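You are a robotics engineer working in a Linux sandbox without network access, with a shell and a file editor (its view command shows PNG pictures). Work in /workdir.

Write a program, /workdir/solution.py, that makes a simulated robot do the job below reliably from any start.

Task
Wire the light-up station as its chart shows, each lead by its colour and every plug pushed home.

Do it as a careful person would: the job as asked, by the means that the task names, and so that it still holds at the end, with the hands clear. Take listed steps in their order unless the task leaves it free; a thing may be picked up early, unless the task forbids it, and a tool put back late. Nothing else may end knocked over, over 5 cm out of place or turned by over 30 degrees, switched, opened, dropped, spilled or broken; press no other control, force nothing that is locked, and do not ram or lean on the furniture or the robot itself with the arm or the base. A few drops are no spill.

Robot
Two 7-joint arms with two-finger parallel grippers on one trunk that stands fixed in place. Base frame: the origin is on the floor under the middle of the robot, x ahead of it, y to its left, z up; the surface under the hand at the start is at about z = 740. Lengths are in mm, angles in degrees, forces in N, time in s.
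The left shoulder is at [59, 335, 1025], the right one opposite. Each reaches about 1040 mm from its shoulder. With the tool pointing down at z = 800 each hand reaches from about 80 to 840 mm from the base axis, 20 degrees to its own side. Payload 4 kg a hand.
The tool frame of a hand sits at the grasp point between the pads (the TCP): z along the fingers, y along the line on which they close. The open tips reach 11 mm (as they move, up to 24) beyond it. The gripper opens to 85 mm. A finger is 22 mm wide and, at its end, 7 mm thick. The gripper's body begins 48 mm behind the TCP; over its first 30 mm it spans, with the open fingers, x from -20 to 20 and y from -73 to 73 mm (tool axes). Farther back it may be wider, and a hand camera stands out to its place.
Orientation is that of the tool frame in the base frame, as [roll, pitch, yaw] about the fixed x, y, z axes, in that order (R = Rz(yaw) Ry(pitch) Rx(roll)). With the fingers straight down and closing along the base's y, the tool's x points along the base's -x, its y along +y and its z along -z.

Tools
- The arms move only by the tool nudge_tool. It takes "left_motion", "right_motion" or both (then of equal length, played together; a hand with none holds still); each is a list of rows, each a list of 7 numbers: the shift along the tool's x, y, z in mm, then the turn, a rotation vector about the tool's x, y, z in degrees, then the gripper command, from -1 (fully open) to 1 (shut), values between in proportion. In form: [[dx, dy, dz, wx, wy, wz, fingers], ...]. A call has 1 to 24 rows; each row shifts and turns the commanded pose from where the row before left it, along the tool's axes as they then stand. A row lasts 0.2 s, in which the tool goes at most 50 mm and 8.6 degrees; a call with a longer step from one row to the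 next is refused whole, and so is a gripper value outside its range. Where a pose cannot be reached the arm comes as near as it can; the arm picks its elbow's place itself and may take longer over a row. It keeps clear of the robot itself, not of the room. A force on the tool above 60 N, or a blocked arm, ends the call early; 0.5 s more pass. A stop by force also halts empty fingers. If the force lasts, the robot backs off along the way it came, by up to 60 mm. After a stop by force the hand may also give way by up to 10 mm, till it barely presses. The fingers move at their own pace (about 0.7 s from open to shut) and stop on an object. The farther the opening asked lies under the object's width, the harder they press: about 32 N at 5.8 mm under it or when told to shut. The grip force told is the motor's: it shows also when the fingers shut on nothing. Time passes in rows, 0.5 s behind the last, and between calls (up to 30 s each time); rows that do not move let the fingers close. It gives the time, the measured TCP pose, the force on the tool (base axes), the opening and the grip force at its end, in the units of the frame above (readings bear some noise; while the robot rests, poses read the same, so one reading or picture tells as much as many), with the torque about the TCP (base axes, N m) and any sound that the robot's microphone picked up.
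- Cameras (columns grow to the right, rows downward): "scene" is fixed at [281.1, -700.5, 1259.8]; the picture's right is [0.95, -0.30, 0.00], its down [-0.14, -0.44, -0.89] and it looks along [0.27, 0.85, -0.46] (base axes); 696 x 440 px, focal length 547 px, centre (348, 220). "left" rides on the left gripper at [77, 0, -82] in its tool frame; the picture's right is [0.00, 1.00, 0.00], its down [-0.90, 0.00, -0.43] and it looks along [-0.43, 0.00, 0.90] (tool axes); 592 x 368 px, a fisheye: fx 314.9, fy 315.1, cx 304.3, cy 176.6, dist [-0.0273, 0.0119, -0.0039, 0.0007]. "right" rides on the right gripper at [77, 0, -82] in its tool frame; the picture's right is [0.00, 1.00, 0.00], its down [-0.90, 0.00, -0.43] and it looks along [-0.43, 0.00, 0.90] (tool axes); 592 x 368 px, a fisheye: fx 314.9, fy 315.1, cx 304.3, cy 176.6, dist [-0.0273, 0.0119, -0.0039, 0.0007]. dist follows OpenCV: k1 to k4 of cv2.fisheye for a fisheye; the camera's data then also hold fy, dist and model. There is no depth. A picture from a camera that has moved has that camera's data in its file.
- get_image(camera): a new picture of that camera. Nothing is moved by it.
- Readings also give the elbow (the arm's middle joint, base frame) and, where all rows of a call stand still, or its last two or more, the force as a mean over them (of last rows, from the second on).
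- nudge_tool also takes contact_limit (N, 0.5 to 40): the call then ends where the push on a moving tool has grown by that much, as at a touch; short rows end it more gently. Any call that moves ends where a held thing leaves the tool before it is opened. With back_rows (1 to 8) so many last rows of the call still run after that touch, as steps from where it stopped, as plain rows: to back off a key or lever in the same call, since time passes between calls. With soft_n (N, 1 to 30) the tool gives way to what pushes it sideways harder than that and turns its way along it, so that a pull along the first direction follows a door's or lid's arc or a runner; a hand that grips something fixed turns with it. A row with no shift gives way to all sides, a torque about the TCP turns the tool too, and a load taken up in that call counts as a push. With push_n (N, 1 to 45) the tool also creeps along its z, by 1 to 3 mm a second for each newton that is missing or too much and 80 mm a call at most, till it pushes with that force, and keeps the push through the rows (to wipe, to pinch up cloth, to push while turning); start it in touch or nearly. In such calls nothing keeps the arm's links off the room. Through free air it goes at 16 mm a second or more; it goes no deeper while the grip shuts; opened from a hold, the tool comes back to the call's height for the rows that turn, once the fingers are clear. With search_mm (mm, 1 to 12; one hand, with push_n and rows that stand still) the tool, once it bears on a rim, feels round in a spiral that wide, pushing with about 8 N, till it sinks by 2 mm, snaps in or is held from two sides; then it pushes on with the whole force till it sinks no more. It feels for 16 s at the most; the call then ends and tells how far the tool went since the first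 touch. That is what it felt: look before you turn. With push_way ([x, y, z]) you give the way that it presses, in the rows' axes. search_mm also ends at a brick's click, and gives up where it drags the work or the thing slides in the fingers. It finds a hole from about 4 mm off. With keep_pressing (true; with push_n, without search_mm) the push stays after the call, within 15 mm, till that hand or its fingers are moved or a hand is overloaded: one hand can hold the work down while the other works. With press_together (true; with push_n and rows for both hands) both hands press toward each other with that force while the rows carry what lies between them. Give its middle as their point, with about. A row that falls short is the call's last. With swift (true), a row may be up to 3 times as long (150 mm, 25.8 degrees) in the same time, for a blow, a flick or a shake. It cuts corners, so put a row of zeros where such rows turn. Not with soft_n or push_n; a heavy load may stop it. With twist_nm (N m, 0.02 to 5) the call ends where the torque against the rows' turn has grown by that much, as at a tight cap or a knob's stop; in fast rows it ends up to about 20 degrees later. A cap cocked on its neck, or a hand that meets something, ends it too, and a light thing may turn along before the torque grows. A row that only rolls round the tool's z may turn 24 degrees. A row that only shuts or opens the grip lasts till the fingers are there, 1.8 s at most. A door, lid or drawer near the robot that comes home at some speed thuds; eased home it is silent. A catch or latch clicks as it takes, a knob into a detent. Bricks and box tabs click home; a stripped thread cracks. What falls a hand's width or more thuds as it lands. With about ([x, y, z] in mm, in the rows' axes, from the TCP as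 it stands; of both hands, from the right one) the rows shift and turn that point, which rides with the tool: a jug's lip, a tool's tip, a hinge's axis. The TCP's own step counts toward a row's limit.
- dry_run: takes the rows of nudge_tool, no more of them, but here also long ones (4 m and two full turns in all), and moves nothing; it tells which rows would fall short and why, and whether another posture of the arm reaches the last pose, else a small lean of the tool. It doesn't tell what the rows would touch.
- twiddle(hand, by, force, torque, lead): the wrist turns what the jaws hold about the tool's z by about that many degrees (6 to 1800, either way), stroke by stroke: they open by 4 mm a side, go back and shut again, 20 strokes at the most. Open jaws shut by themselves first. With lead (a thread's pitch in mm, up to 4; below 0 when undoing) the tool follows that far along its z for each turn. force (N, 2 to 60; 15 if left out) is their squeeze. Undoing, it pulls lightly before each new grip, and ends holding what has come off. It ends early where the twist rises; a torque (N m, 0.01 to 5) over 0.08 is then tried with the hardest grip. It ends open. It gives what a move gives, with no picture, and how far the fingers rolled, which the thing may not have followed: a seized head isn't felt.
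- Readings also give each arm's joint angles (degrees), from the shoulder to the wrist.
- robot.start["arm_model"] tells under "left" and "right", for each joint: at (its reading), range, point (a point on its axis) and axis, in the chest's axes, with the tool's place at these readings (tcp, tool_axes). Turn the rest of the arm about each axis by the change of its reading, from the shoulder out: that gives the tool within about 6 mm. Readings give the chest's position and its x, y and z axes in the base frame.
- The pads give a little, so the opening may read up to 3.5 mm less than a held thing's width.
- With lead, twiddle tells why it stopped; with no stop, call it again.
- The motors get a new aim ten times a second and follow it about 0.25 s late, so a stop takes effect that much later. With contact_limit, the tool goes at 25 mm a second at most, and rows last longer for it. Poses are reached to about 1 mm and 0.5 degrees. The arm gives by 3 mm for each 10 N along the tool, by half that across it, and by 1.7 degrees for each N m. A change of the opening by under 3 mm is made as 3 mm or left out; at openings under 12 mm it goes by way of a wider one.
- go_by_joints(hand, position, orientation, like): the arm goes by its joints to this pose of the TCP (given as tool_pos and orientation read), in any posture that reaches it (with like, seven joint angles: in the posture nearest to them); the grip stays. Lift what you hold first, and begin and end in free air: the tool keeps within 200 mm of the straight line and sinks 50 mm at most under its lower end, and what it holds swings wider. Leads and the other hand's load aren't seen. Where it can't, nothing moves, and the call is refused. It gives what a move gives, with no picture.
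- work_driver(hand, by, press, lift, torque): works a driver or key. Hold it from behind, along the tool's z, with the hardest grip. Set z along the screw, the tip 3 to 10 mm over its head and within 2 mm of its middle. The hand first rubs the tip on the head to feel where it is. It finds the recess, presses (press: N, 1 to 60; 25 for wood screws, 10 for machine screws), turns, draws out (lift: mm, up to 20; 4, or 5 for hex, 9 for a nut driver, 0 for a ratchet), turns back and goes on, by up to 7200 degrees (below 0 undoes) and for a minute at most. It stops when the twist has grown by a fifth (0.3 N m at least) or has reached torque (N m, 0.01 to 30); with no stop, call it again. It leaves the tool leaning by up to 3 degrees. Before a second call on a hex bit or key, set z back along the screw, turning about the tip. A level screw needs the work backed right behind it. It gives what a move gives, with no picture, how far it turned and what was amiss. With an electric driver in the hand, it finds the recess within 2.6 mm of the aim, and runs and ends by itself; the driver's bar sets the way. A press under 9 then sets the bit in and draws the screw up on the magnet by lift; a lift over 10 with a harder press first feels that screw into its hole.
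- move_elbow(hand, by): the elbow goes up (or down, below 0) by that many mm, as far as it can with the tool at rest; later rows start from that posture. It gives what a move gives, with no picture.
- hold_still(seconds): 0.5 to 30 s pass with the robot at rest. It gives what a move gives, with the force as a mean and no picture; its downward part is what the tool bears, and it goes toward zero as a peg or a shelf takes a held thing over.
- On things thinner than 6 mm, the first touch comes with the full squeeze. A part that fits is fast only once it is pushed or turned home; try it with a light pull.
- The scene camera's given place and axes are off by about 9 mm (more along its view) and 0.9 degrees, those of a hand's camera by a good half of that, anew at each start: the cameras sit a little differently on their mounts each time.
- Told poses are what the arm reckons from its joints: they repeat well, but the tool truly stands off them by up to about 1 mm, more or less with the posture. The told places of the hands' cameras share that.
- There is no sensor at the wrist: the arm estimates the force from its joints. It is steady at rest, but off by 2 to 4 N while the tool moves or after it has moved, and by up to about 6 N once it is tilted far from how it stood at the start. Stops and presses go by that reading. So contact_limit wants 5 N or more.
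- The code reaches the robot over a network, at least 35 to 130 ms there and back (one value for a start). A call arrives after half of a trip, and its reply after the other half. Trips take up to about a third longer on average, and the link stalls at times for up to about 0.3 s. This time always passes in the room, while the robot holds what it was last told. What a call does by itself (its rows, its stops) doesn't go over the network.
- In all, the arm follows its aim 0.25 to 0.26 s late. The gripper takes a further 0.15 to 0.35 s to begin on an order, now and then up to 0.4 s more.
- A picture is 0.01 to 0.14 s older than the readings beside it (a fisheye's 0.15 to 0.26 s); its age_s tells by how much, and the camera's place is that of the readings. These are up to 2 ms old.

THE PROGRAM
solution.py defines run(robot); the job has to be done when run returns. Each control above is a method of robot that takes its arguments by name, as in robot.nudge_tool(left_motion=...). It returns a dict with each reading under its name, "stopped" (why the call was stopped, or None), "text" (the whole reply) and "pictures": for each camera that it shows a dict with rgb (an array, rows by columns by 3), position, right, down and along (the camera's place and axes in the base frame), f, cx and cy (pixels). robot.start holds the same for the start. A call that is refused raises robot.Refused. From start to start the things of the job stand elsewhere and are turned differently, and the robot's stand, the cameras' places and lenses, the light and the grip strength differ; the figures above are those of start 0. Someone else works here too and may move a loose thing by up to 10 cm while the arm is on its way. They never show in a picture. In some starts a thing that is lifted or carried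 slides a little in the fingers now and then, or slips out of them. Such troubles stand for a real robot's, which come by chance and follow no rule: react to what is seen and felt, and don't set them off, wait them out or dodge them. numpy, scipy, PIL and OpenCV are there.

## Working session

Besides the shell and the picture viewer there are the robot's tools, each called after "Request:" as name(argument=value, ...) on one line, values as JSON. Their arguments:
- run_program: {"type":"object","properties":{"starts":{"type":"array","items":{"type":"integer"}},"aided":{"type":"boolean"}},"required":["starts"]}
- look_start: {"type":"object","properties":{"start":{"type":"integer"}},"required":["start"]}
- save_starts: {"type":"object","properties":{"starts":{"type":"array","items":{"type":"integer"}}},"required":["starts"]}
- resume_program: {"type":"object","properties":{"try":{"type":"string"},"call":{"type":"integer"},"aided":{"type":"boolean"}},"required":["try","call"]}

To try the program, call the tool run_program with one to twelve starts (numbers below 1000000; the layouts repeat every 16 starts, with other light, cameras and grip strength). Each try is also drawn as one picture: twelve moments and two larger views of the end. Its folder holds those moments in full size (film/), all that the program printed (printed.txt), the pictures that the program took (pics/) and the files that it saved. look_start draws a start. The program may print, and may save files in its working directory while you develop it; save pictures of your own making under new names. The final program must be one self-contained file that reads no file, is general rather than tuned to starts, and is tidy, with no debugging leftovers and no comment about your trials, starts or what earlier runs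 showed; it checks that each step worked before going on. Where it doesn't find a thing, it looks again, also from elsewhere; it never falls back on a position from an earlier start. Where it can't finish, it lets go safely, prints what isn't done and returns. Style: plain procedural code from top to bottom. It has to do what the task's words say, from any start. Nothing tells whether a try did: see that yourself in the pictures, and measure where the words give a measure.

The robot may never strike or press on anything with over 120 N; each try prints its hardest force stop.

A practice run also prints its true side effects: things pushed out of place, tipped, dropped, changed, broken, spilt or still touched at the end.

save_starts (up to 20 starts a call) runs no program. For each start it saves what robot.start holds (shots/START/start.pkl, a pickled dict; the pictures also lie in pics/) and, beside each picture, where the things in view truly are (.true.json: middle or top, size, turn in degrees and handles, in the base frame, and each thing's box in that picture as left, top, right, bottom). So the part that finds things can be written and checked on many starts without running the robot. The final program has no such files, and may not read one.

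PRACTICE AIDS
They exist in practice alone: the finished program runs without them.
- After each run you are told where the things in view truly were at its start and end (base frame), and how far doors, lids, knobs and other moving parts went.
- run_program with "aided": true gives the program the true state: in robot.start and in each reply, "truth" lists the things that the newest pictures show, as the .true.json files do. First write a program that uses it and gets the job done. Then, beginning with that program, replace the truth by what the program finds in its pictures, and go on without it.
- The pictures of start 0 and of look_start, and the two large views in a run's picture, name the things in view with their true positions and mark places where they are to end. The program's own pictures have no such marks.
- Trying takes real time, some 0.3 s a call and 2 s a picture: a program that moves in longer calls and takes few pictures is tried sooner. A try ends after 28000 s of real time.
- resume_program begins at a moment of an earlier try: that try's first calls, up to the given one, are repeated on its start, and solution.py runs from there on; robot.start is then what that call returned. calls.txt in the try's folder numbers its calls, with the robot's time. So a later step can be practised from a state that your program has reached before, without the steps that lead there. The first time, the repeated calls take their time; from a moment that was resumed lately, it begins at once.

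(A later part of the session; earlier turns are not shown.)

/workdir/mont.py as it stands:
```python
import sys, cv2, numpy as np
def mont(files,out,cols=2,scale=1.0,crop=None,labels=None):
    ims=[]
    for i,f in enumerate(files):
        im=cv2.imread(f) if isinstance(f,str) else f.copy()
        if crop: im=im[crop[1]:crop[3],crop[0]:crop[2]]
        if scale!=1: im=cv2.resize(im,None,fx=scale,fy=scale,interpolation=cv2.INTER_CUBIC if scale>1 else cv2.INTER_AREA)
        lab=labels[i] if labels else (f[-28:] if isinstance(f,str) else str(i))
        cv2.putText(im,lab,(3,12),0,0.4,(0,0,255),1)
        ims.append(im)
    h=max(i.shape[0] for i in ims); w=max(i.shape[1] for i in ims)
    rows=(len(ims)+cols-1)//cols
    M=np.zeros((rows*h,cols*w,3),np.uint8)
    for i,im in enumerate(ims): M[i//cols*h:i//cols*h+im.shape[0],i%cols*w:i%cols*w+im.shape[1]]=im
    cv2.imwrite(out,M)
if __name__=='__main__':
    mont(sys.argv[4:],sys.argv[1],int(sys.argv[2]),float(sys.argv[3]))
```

Request:
run_program(starts=[0,1,2,5,8,10,12,14,15])

```text
start 0: the program ran to its end; ended at 67 s after 60 calls; force stops 0; side effects: none; picture: runs/003_start0/film.png
truly, at the start (base frame, mm): red lead middle [613.0, -26.0, 742.0]; red plug middle [619.0, 176.0, 746.0], turned -2.0 degrees; red plug middle [607.0, -227.0, 746.0], turned 178.0 degrees; blue lead middle [532.0, -34.0, 744.0]; blue plug middle [537.0, 166.0, 746.0], turned -4.0 degrees; blue plug middle [527.0, -235.0, 745.0], turned 176.0 degrees; black lead middle [541.0, 62.0, 742.0]; black plug middle [598.0, 252.0, 746.0], turned -13.0 degrees; black plug middle [505.0, -134.0, 746.0], turned 179.0 degrees; yellow lead middle [466.0, 35.0, 742.0]; yellow plug middle [462.0, 238.0, 746.0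], turned 1.0 degrees; yellow plug middle [469.0, -168.0, 746.0], turned -179.0 degrees; green lead middle [419.0, 46.0, 742.0]; green plug middle [401.0, 249.0, 745.0], turned 5.0 degrees; green plug middle [435.0, -157.0, 745.0], turned -175.0 degrees; brass guide plate middle [500.0, -445.0, 744.0], turned -86.0 degrees
truly, at the end (base frame, mm): red lead middle [613.0, -26.0, 742.0]; red plug middle [619.0, 176.0, 746.0], turned -2.0 degrees; red plug middle [607.0, -227.0, 746.0], turned 178.0 degrees; blue lead middle [532.0, -34.0, 744.0]; blue plug middle [537.0, 166.0, 746.0], turned -4.0 degrees; blue plug middle [527.0, -235.0, 745.0], turned 176.0 degrees; black lead middle [541.0, 62.0, 742.0]; black plug middle [598.0, 252.0, 746.0], turned -13.0 degrees; black plug middle [505.0, -134.0, 746.0], turned 179.0 degrees; yellow lead middle [466.0, 35.0, 742.0]; yellow plug middle [462.0, 238.0, 746.0], turned 1.0 degrees; yellow plug middle [469.0, -168.0, 746.0], turned -179.0 degrees; green lead middle [419.0, 46.0, 742.0]; green plug middle [401.0, 249.0, 745.0], turned 5.0 degrees; green plug middle [435.0, -157.0, 745.0], turned -175.0 degrees; brass guide plate middle [500.0, -445.0, 744.0], turned -86.0 degrees
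[]

start 1: the program ran to its end; ended at 67 s after 60 calls; force stops 0; side effects: none; picture: runs/003_start1/film.png
truly, at the start (base frame, mm): red lead middle [630.0, -17.0, 742.0]; red plug middle [637.0, 185.0, 746.0], turned -2.0 degrees; red plug middle [621.0, -218.0, 746.0], turned 178.0 degrees; blue lead middle [548.0, 16.0, 742.0]; blue plug middle [547.0, 217.0, 745.0], turned 0.0 degrees; blue plug middle [547.0, -185.0, 745.0], turned -180.0 degrees; black lead middle [515.0, -3.0, 742.0]; black plug middle [515.0, 199.0, 746.0], turned 0.0 degrees; black plug middle [514.0, -204.0, 746.0], turned 180.0 degrees; yellow lead middle [473.0, 48.0, 742.0]; yellow plug middle [475.0, 251.0, 746.0], turned -1.0 degrees; yellow plug middle [469.0, -155.0, 746.0], turned 179.0 degrees; green lead middle [412.0, -38.0, 742.0]; green plug middle [422.0, 165.0, 745.0], turned -3.0 degrees; green plug middle [400.0, -241.0, 745.0], turned 177.0 degrees; brass guide plate middle [500.0, -445.0, 744.0], turned -86.0 degrees
truly, at the end (base frame, mm): red lead middle [630.0, -17.0, 742.0]; red plug middle [637.0, 185.0, 746.0], turned -2.0 degrees; red plug middle [621.0, -218.0, 746.0], turned 178.0 degrees; blue lead middle [548.0, 16.0, 742.0]; blue plug middle [547.0, 217.0, 745.0], turned 0.0 degrees; blue plug middle [547.0, -185.0, 745.0], turned -180.0 degrees; black lead middle [515.0, -3.0, 742.0]; black plug middle [515.0, 199.0, 746.0], turned 0.0 degrees; black plug middle [514.0, -204.0, 746.0], turned 180.0 degrees; yellow lead middle [473.0, 48.0, 742.0]; yellow plug middle [469.0, -155.0, 746.0], turned 179.0 degrees; green lead middle [412.0, -38.0, 742.0]; green plug middle [422.0, 165.0, 745.0], turned -3.0 degrees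; green plug middle [400.0, -241.0, 745.0], turned 177.0 degrees; brass guide plate middle [500.0, -445.0, 744.0], turned -86.0 degrees; black die plate middle [600.0, -440.0, 745.0], turned -93.0 degrees
[]

start 2: the program ran to its end; ended at 67 s after 60 calls; force stops 0; side effects: none; picture: runs/003_start2/film.png
truly, at the start (base frame, mm): red lead middle [619.0, 96.0, 742.0]; red plug middle [606.0, 297.0, 746.0], turned 3.0 degrees; red plug middle [630.0, -105.0, 746.0], turned -177.0 degrees; blue lead middle [562.0, 81.0, 742.0]; blue plug middle [566.0, 282.0, 745.0], turned -1.0 degrees; blue plug middle [557.0, -120.0, 745.0], turned 179.0 degrees; black lead middle [505.0, 134.0, 742.0]; black plug middle [499.0, 335.0, 746.0], turned 2.0 degrees; black plug middle [510.0, -67.0, 746.0], turned -178.0 degrees; yellow lead middle [459.0, 105.0, 742.0]; yellow plug middle [458.0, 308.0, 746.0], turned 0.0 degrees; yellow plug middle [459.0, -98.0, 746.0], turned -180.0 degrees; green lead middle [415.0, 125.0, 742.0]; green plug middle [417.0, 328.0, 745.0], turned -1.0 degrees; green plug middle [411.0, -79.0, 745.0], turned 179.0 degrees; brass guide plate middle [500.0, -345.0, 744.0], turned -86.0 degrees
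truly, at the end (base frame, mm): red lead middle [619.0, 96.0, 742.0]; red plug middle [606.0, 297.0, 746.0], turned 3.0 degrees; red plug middle [630.0, -105.0, 746.0], turned -177.0 degrees; blue lead middle [562.0, 81.0, 742.0]; blue plug middle [566.0, 282.0, 745.0], turned -1.0 degrees; blue plug middle [557.0, -120.0, 745.0], turned 179.0 degrees; black lead middle [505.0, 134.0, 742.0]; black plug middle [510.0, -67.0, 746.0], turned -178.0 degrees; yellow lead middle [459.0, 105.0, 742.0]; yellow plug middle [459.0, -98.0, 746.0], turned -180.0 degrees; green lead middle [415.0, 125.0, 742.0]; green plug middle [411.0, -79.0, 745.0], turned 179.0 degrees; brass guide plate middle [500.0, -345.0, 744.0], turned -86.0 degrees; black die plate middle [600.0, -340.0, 745.0], turned -93.0 degrees; red top plate middle [640.0, -535.0, 746.0], turned -89.0 degrees
[]

start 5: the program ran to its end; ended at 66 s after 60 calls; force stops 0; side effects: none; picture: runs/003_start5/film.png
truly, at the start (base frame, mm): red lead middle [603.0, -42.0, 742.0]; red plug middle [593.0, 159.0, 746.0], turned 3.0 degrees; red plug middle [611.0, -243.0, 746.0], turned -177.0 degrees; blue lead middle [534.0, 15.0, 742.0]; blue plug middle [538.0, 216.0, 745.0], turned -1.0 degrees; blue plug middle [528.0, -186.0, 745.0], turned 179.0 degrees; black lead middle [486.0, -41.0, 742.0]; black plug middle [482.0, 160.0, 746.0], turned 1.0 degrees; black plug middle [488.0, -242.0, 746.0], turned -179.0 degrees; yellow lead middle [460.0, 52.0, 742.0]; yellow plug middle [464.0, 255.0, 746.0], turned -1.0 degrees; yellow plug middle [455.0, -151.0, 746.0], turned 179.0 degrees; green lead middle [405.0, 30.0, 742.0]; green plug middle [408.0, 233.0, 745.0], turned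 -1.0 degrees; green plug middle [401.0, -174.0, 745.0], turned 179.0 degrees; brass guide plate middle [500.0, -445.0, 744.0], turned -86.0 degrees
truly, at the end (base frame, mm): red lead middle [603.0, -42.0, 742.0]; red plug middle [593.0, 159.0, 746.0], turned 3.0 degrees; red plug middle [611.0, -243.0, 746.0], turned -177.0 degrees; blue lead middle [534.0, 15.0, 742.0]; blue plug middle [538.0, 216.0, 745.0], turned -1.0 degrees; blue plug middle [528.0, -186.0, 745.0], turned 179.0 degrees; black lead middle [486.0, -41.0, 742.0]; black plug middle [482.0, 160.0, 746.0], turned 1.0 degrees; black plug middle [488.0, -242.0, 746.0], turned -179.0 degrees; yellow lead middle [460.0, 52.0, 742.0]; yellow plug middle [464.0, 255.0, 746.0], turned -1.0 degrees; yellow plug middle [455.0, -151.0, 746.0], turned 179.0 degrees; green lead middle [405.0, 30.0, 742.0]; green plug middle [408.0, 233.0, 745.0], turned -1.0 degrees; green plug middle [401.0, -174.0, 745.0], turned 179.0 degrees; brass guide plate middle [500.0, -445.0, 744.0], turned -86.0 degrees
[]

start 8: the program ran to its end; ended at 69 s after 60 calls; force stops 0; side effects: none; picture: runs/003_start8/film.png
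truly, at the start (base frame, mm): red lead middle [607.0, 56.0, 743.0]; red plug middle [636.0, 256.0, 746.0], turned -8.0 degrees; red plug middle [570.0, -142.0, 748.0], turned 169.0 degrees; blue lead middle [576.0, -39.0, 742.0]; blue plug middle [567.0, 161.0, 745.0], turned 2.0 degrees; blue plug middle [584.0, -240.0, 745.0], turned -178.0 degrees; black lead middle [491.0, 41.0, 742.0]; black plug middle [475.0, 242.0, 746.0], turned 4.0 degrees; black plug middle [504.0, -160.0, 746.0], turned -176.0 degrees; yellow lead middle [470.0, -28.0, 742.0]; yellow plug middle [461.0, 175.0, 746.0], turned 2.0 degrees; yellow plug middle [476.0, -231.0, 746.0], turned -178.0 degrees; green lead middle [423.0, -36.0, 742.0]; green plug middle [413.0, 167.0, 745.0], turned 2.0 degrees; green plug middle [431.0, -239.0, 745.0], turned -178.0 degrees; brass guide plate middle [500.0, -445.0, 744.0], turned -86.0 degrees
truly, at the end (base frame, mm): red lead middle [607.0, 56.0, 743.0]; red plug middle [636.0, 256.0, 746.0], turned -8.0 degrees; red plug middle [570.0, -142.0, 748.0], turned 169.0 degrees; blue lead middle [576.0, -39.0, 742.0]; blue plug middle [567.0, 161.0, 745.0], turned 2.0 degrees; blue plug middle [584.0, -240.0, 745.0], turned -178.0 degrees; black lead middle [491.0, 41.0, 742.0]; black plug middle [475.0, 242.0, 746.0], turned 4.0 degrees; black plug middle [504.0, -160.0, 746.0], turned -176.0 degrees; yellow lead middle [470.0, -28.0, 742.0]; yellow plug middle [461.0, 175.0, 746.0], turned 2.0 degrees; yellow plug middle [476.0, -231.0, 746.0], turned -178.0 degrees; green lead middle [423.0, -36.0, 742.0]; green plug middle [413.0, 167.0, 745.0], turned 2.0 degrees; green plug middle [431.0, -239.0, 745.0], turned -178.0 degrees; brass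 guide plate middle [500.0, -445.0, 744.0], turned -86.0 degrees
[]

start 10: the program ran to its end; ended at 70 s after 60 calls; force stops 0; side effects: none; picture: runs/003_start10/film.png
truly, at the start (base frame, mm): red lead middle [669.0, -22.0, 742.0]; red plug middle [681.0, 179.0, 746.0], turned -4.0 degrees; red plug middle [655.0, -223.0, 746.0], turned 176.0 degrees; blue lead middle [599.0, -95.0, 742.0]; blue plug middle [607.0, 106.0, 745.0], turned -2.0 degrees; blue plug middle [590.0, -295.0, 745.0], turned 178.0 degrees; black lead middle [563.0, -31.0, 742.0]; black plug middle [561.0, 170.0, 746.0], turned 0.0 degrees; black plug middle [562.0, -233.0, 746.0], turned -180.0 degrees; yellow lead middle [518.0, -62.0, 742.0]; yellow plug middle [517.0, 141.0, 746.0], turned 0.0 degrees; yellow plug middle [517.0, -265.0, 746.0], turned -180.0 degrees; green lead middle [478.0, -10.0, 742.0]; green plug middle [484.0, 193.0, 745.0], turned -2.0 degrees; green plug middle [470.0, -214.0, 745.0], turned 178.0 degrees; brass guide plate middle [550.0, -495.0, 744.0], turned -86.0 degrees
truly, at the end (base frame, mm): red lead middle [669.0, -22.0, 742.0]; red plug middle [681.0, 179.0, 746.0], turned -4.0 degrees; red plug middle [655.0, -223.0, 746.0], turned 176.0 degrees; blue lead middle [599.0, -95.0, 742.0]; blue plug middle [607.0, 106.0, 745.0], turned -2.0 degrees; blue plug middle [590.0, -295.0, 745.0], turned 178.0 degrees; black lead middle [563.0, -31.0, 742.0]; black plug middle [561.0, 170.0, 746.0], turned 0.0 degrees; black plug middle [562.0, -233.0, 746.0], turned -180.0 degrees; yellow lead middle [518.0, -62.0, 742.0]; yellow plug middle [517.0, 141.0, 746.0], turned 0.0 degrees; yellow plug middle [517.0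, -265.0, 746.0], turned -180.0 degrees; green lead middle [478.0, -10.0, 742.0]; green plug middle [484.0, 193.0, 745.0], turned -2.0 degrees; green plug middle [470.0, -214.0, 745.0], turned 178.0 degrees; brass guide plate middle [550.0, -495.0, 744.0], turned -86.0 degrees
[]

start 12: the program ran to its end; ended at 68 s after 60 calls; force stops 0; side effects: none; picture: runs/003_start12/film.png
truly, at the start (base frame, mm): red lead middle [635.0, -16.0, 742.0]; red plug middle [637.0, 185.0, 746.0], turned -1.0 degrees; red plug middle [632.0, -217.0, 746.0], turned 179.0 degrees; blue lead middle [537.0, 44.0, 742.0]; blue plug middle [525.0, 245.0, 745.0], turned 3.0 degrees; blue plug middle [547.0, -157.0, 745.0], turned -177.0 degrees; black lead middle [620.0, 52.0, 742.0]; black plug middle [628.0, 253.0, 746.0], turned -3.0 degrees; black plug middle [610.0, -149.0, 746.0], turned 178.0 degrees; yellow lead middle [456.0, 23.0, 742.0]; yellow plug middle [454.0, 226.0, 746.0], turned 0.0 degrees; yellow plug middle [456.0, -180.0, 746.0], turned -180.0 degrees; green lead middle [489.0, -46.0, 742.0]; green plug middle [486.0, 158.0, 745.0], turned 1.0 degrees; green plug middle [491.0, -249.0, 745.0], turned -179.0 degrees; brass guide plate middle [500.0, -445.0, 744.0], turned -86.0 degrees
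truly, at the end (base frame, mm): red lead middle [635.0, -16.0, 742.0]; red plug middle [637.0, 185.0, 746.0], turned -1.0 degrees; red plug middle [632.0, -217.0, 746.0], turned 179.0 degrees; blue lead middle [537.0, 44.0, 742.0]; blue plug middle [525.0, 245.0, 745.0], turned 3.0 degrees; blue plug middle [547.0, -157.0, 745.0], turned -177.0 degrees; black lead middle [620.0, 52.0, 742.0]; black plug middle [628.0, 253.0, 746.0], turned -3.0 degrees; black plug middle [610.0, -149.0, 746.0], turned 178.0 degrees; yellow lead middle [456.0, 23.0, 742.0]; yellow plug middle [454.0, 226.0, 746.0], turned 0.0 degrees; yellow plug middle [456.0, -180.0, 746.0], turned -180.0 degrees; green lead middle [489.0, -46.0, 742.0]; green plug middle [486.0, 158.0, 745.0], turned 1.0 degrees; green plug middle [491.0, -249.0, 745.0], turned -179.0 degrees; brass guide plate middle [500.0, -445.0, 744.0], turned -86.0 degrees
[]

start 14: the program ran to its end; ended at 69 s after 60 calls; force stops 0; side effects: none; picture: runs/003_start14/film.png
truly, at the start (base frame, mm): red lead middle [626.0, 6.0, 742.0]; red plug middle [612.0, 206.0, 746.0], turned 6.0 degrees; red plug middle [636.0, -195.0, 746.0], turned -177.0 degrees; blue lead middle [604.0, -92.0, 742.0]; blue plug middle [609.0, 109.0, 745.0], turned -2.0 degrees; blue plug middle [596.0, -293.0, 745.0], turned 178.0 degrees; black lead middle [556.0, 9.0, 742.0]; black plug middle [545.0, 210.0, 746.0], turned 3.0 degrees; black plug middle [564.0, -192.0, 746.0], turned -177.0 degrees; yellow lead middle [473.0, -33.0, 742.0]; yellow plug middle [478.0, 170.0, 746.0], turned -2.0 degrees; yellow plug middle [466.0, -236.0, 746.0], turned 178.0 degrees; green lead middle [428.0, -1.0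, 742.0]; green plug middle [446.0, 202.0, 745.0], turned -5.0 degrees; green plug middle [408.0, -203.0, 745.0], turned 175.0 degrees; brass guide plate middle [500.0, -495.0, 744.0], turned -86.0 degrees
truly, at the end (base frame, mm): red lead middle [626.0, 6.0, 742.0]; red plug middle [612.0, 206.0, 746.0], turned 6.0 degrees; red plug middle [636.0, -195.0, 746.0], turned -177.0 degrees; blue lead middle [604.0, -92.0, 742.0]; blue plug middle [609.0, 109.0, 745.0], turned -2.0 degrees; blue plug middle [596.0, -293.0, 745.0], turned 178.0 degrees; black lead middle [556.0, 9.0, 742.0]; black plug middle [545.0, 210.0, 746.0], turned 3.0 degrees; black plug middle [564.0, -192.0, 746.0], turned -177.0 degrees; yellow lead middle [473.0, -33.0, 742.0]; yellow plug middle [478.0, 170.0, 746.0], turned -2.0 degrees; yellow plug middle [466.0, -236.0, 746.0], turned 178.0 degrees; green lead middle [428.0, -1.0, 742.0]; green plug middle [446.0, 202.0, 745.0], turned -5.0 degrees; green plug middle [408.0, -203.0, 745.0], turned 175.0 degrees; brass guide plate middle [500.0, -495.0, 744.0], turned -86.0 degrees
[]

start 15: the program ran to its end; ended at 69 s after 60 calls; force stops 0; side effects: none; picture: runs/003_start15/film.png
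truly, at the start (base frame, mm): red lead middle [622.0, -64.0, 742.0]; red plug middle [636.0, 137.0, 746.0], turned -4.0 degrees; red plug middle [607.0, -265.0, 746.0], turned 176.0 degrees; blue lead middle [532.0, -56.0, 744.0]; blue plug middle [515.0, 144.0, 745.0], turned 3.0 degrees; blue plug middle [540.0, -257.0, 745.0], turned 178.0 degrees; black lead middle [550.0, -51.0, 742.0]; black plug middle [595.0, 145.0, 746.0], turned -15.0 degrees; black plug middle [495.0, -244.0, 746.0], turned 170.0 degrees; yellow lead middle [465.0, -132.0, 742.0]; yellow plug middle [460.0, 71.0, 746.0], turned 1.0 degrees; yellow plug middle [468.0, -335.0, 746.0], turned -179.0 degrees; green lead middle [429.0, -138.0, 742.0]; green plug middle [430.0, 65.0, 745.0], turned 0.0 degrees; green plug middle [427.0, -342.0, 745.0], turned 180.0 degrees
truly, at the end (base frame, mm): red lead middle [622.0, -64.0, 742.0]; red plug middle [636.0, 137.0, 746.0], turned -4.0 degrees; red plug middle [607.0, -265.0, 746.0], turned 176.0 degrees; blue lead middle [532.0, -56.0, 744.0]; blue plug middle [515.0, 144.0, 745.0], turned 3.0 degrees; blue plug middle [540.0, -257.0, 745.0], turned 178.0 degrees; black lead middle [550.0, -51.0, 742.0]; black plug middle [595.0, 145.0, 746.0], turned -15.0 degrees; black plug middle [495.0, -244.0, 746.0], turned 170.0 degrees; yellow lead middle [465.0, -132.0, 742.0]; yellow plug middle [460.0, 71.0, 746.0], turned 1.0 degrees; yellow plug middle [468.0, -335.0, 746.0], turned -179.0 degrees; green lead middle [429.0, -138.0, 742.0]; green plug middle [430.0, 65.0, 745.0], turned 0.0 degrees; green plug middle [427.0, -342.0, 745.0], turned 180.0 degrees; brass guide plate middle [500.0, -545.0, 744.0], turned -86.0 degrees
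[]
```

```bash
cd /workdir; cat runs/003_start0/log.txt | head -14;  python3 mont.py v/a.png 3 1 runs/003_start0/left?.png;  python3 mont.py v/b.png 4 0.8 runs/003_start{1,2,5,8,10,12,14,15}/{left1,right1}.png
```

```text
left to [ 420  330 1000] at [ 420.1  330.4 1000.2] rot err [-0.2  0.  -0. ] [-33.3, 13.8, -40.4, 103.3, 9.5, 66.3, 139.9] [2.0, -0.3, -0.8] 85.2 [] 0.92
right to [ 420 -330 1000] at [ 419.8 -330.2  999.6] rot err [ 0.1  0.3 -0.2] [-37.9, 14.9, -46.7, 103.5, 11.9, 66.3, 137.2] [0.9, 1.6, -1.0] 85.2 [] 0.93
left to [540 130 960] at [540.9 130.3 959.4] rot err [-0.  -0.3  0.1] [-0.5, 39.4, -42.5, 76.5, 26.3, 74.3, 137.3] [2.0, 2.4, 0.6] 85.2 [] 1.26
left to [600 180 835] at [600.1 179.2 835. ] rot err [0.05 0.   0.09] [10.4, 36.8, -15.6, 111.3, 79.5, 19.8, 85.4] [2.2, 0.5, 0.9] 85.2 [] 1.18
left to [600  90 835] at [599.8  90.  834.8] rot err [ 0.05 -0.1  -0.26] [18.8, 40.8, -19.7, 103.3, 72.0, 29.2, 86.5] [1.3, 2.0, -0.5] 85.2 [] 0.7
left to [600   0 835] at [6.000e+02 2.000e-01 8.348e+02] rot err [ 0.2  -0.    0.17] [26.8, 46.2, -22.7, 91.8, 66.0, 38.7, 88.1] [0.8, 1.0, -1.2] 85.2 [] 0.69
left to [600 -40 835] at [600.5 -39.8 835.7] rot err [-0.04  0.1  -0.09] [34.3, 54.6, -22.8, 69.2, 50.2, 60.7, 81.6] [1.2, 0.6, -0.8] 85.2 [] 0.88
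left to [600 200 835] at [599.5 199.9 834.3] rot err [-0.27  0.3   0.09] [-16.9, 46.2, -47.7, 103.1, 63.5, 35.9, 129.0] [1.4, 1.5, 0.8] 85.2 [] 1.27
left to [620 120 840] at [619.9 119.7 840. ] rot err [ 0.3 -0.2 -0. ] [9.2, 51.0, -34.8, 78.4, 47.8, 60.1, 87.1] [1.7, 0.3, -1.9] 85.2 [] 1.07
left to [640 100 860] at [639.9  99.5 859.3] rot err [ 0.1  0.  -0. ] [3.4, 60.4, -48.4, 58.1, 42.0, 76.9, 135.9] [2.3, 0.1, 0.0] 85.2 [] 0.88
left to [570 100 810] at [570.4 100.2 810.8] rot err [0.1 0.2 0. ] [23.1, 40.4, -14.1, 110.4, 83.9, 24.7, 70.8] [3.6, 1.0, -0.2] 85.2 [] 1.09
left to [550 200 900] at [550.5 201.  899.8] rot err [ 0.2 -0.1 -0.1] [-0.4, 37.2, -24.9, 85.8, 16.8, 60.8, 61.9] [1.5, 0.2, -1.7] 85.2 [] 1.56
left to [ 420  330 1000] at [ 419.4  329.6 1000. ] rot err [-0.2  0.5 -0.2] [-40.7, 15.6, -50.8, 103.6, 13.3, 66.4, 135.9] [2.0, 1.6, -0.6] 85.2 [] 1.2
right to [ 540 -130  960] at [ 539.5 -129.4  959.2] rot err [-0.2 -0.  -0. ] [-2.3, 40.4, -46.7, 77.0, 29.4, 75.0, 135.0] [-1.0, -0.7, 0.0] 85.2 [] 1.13
```

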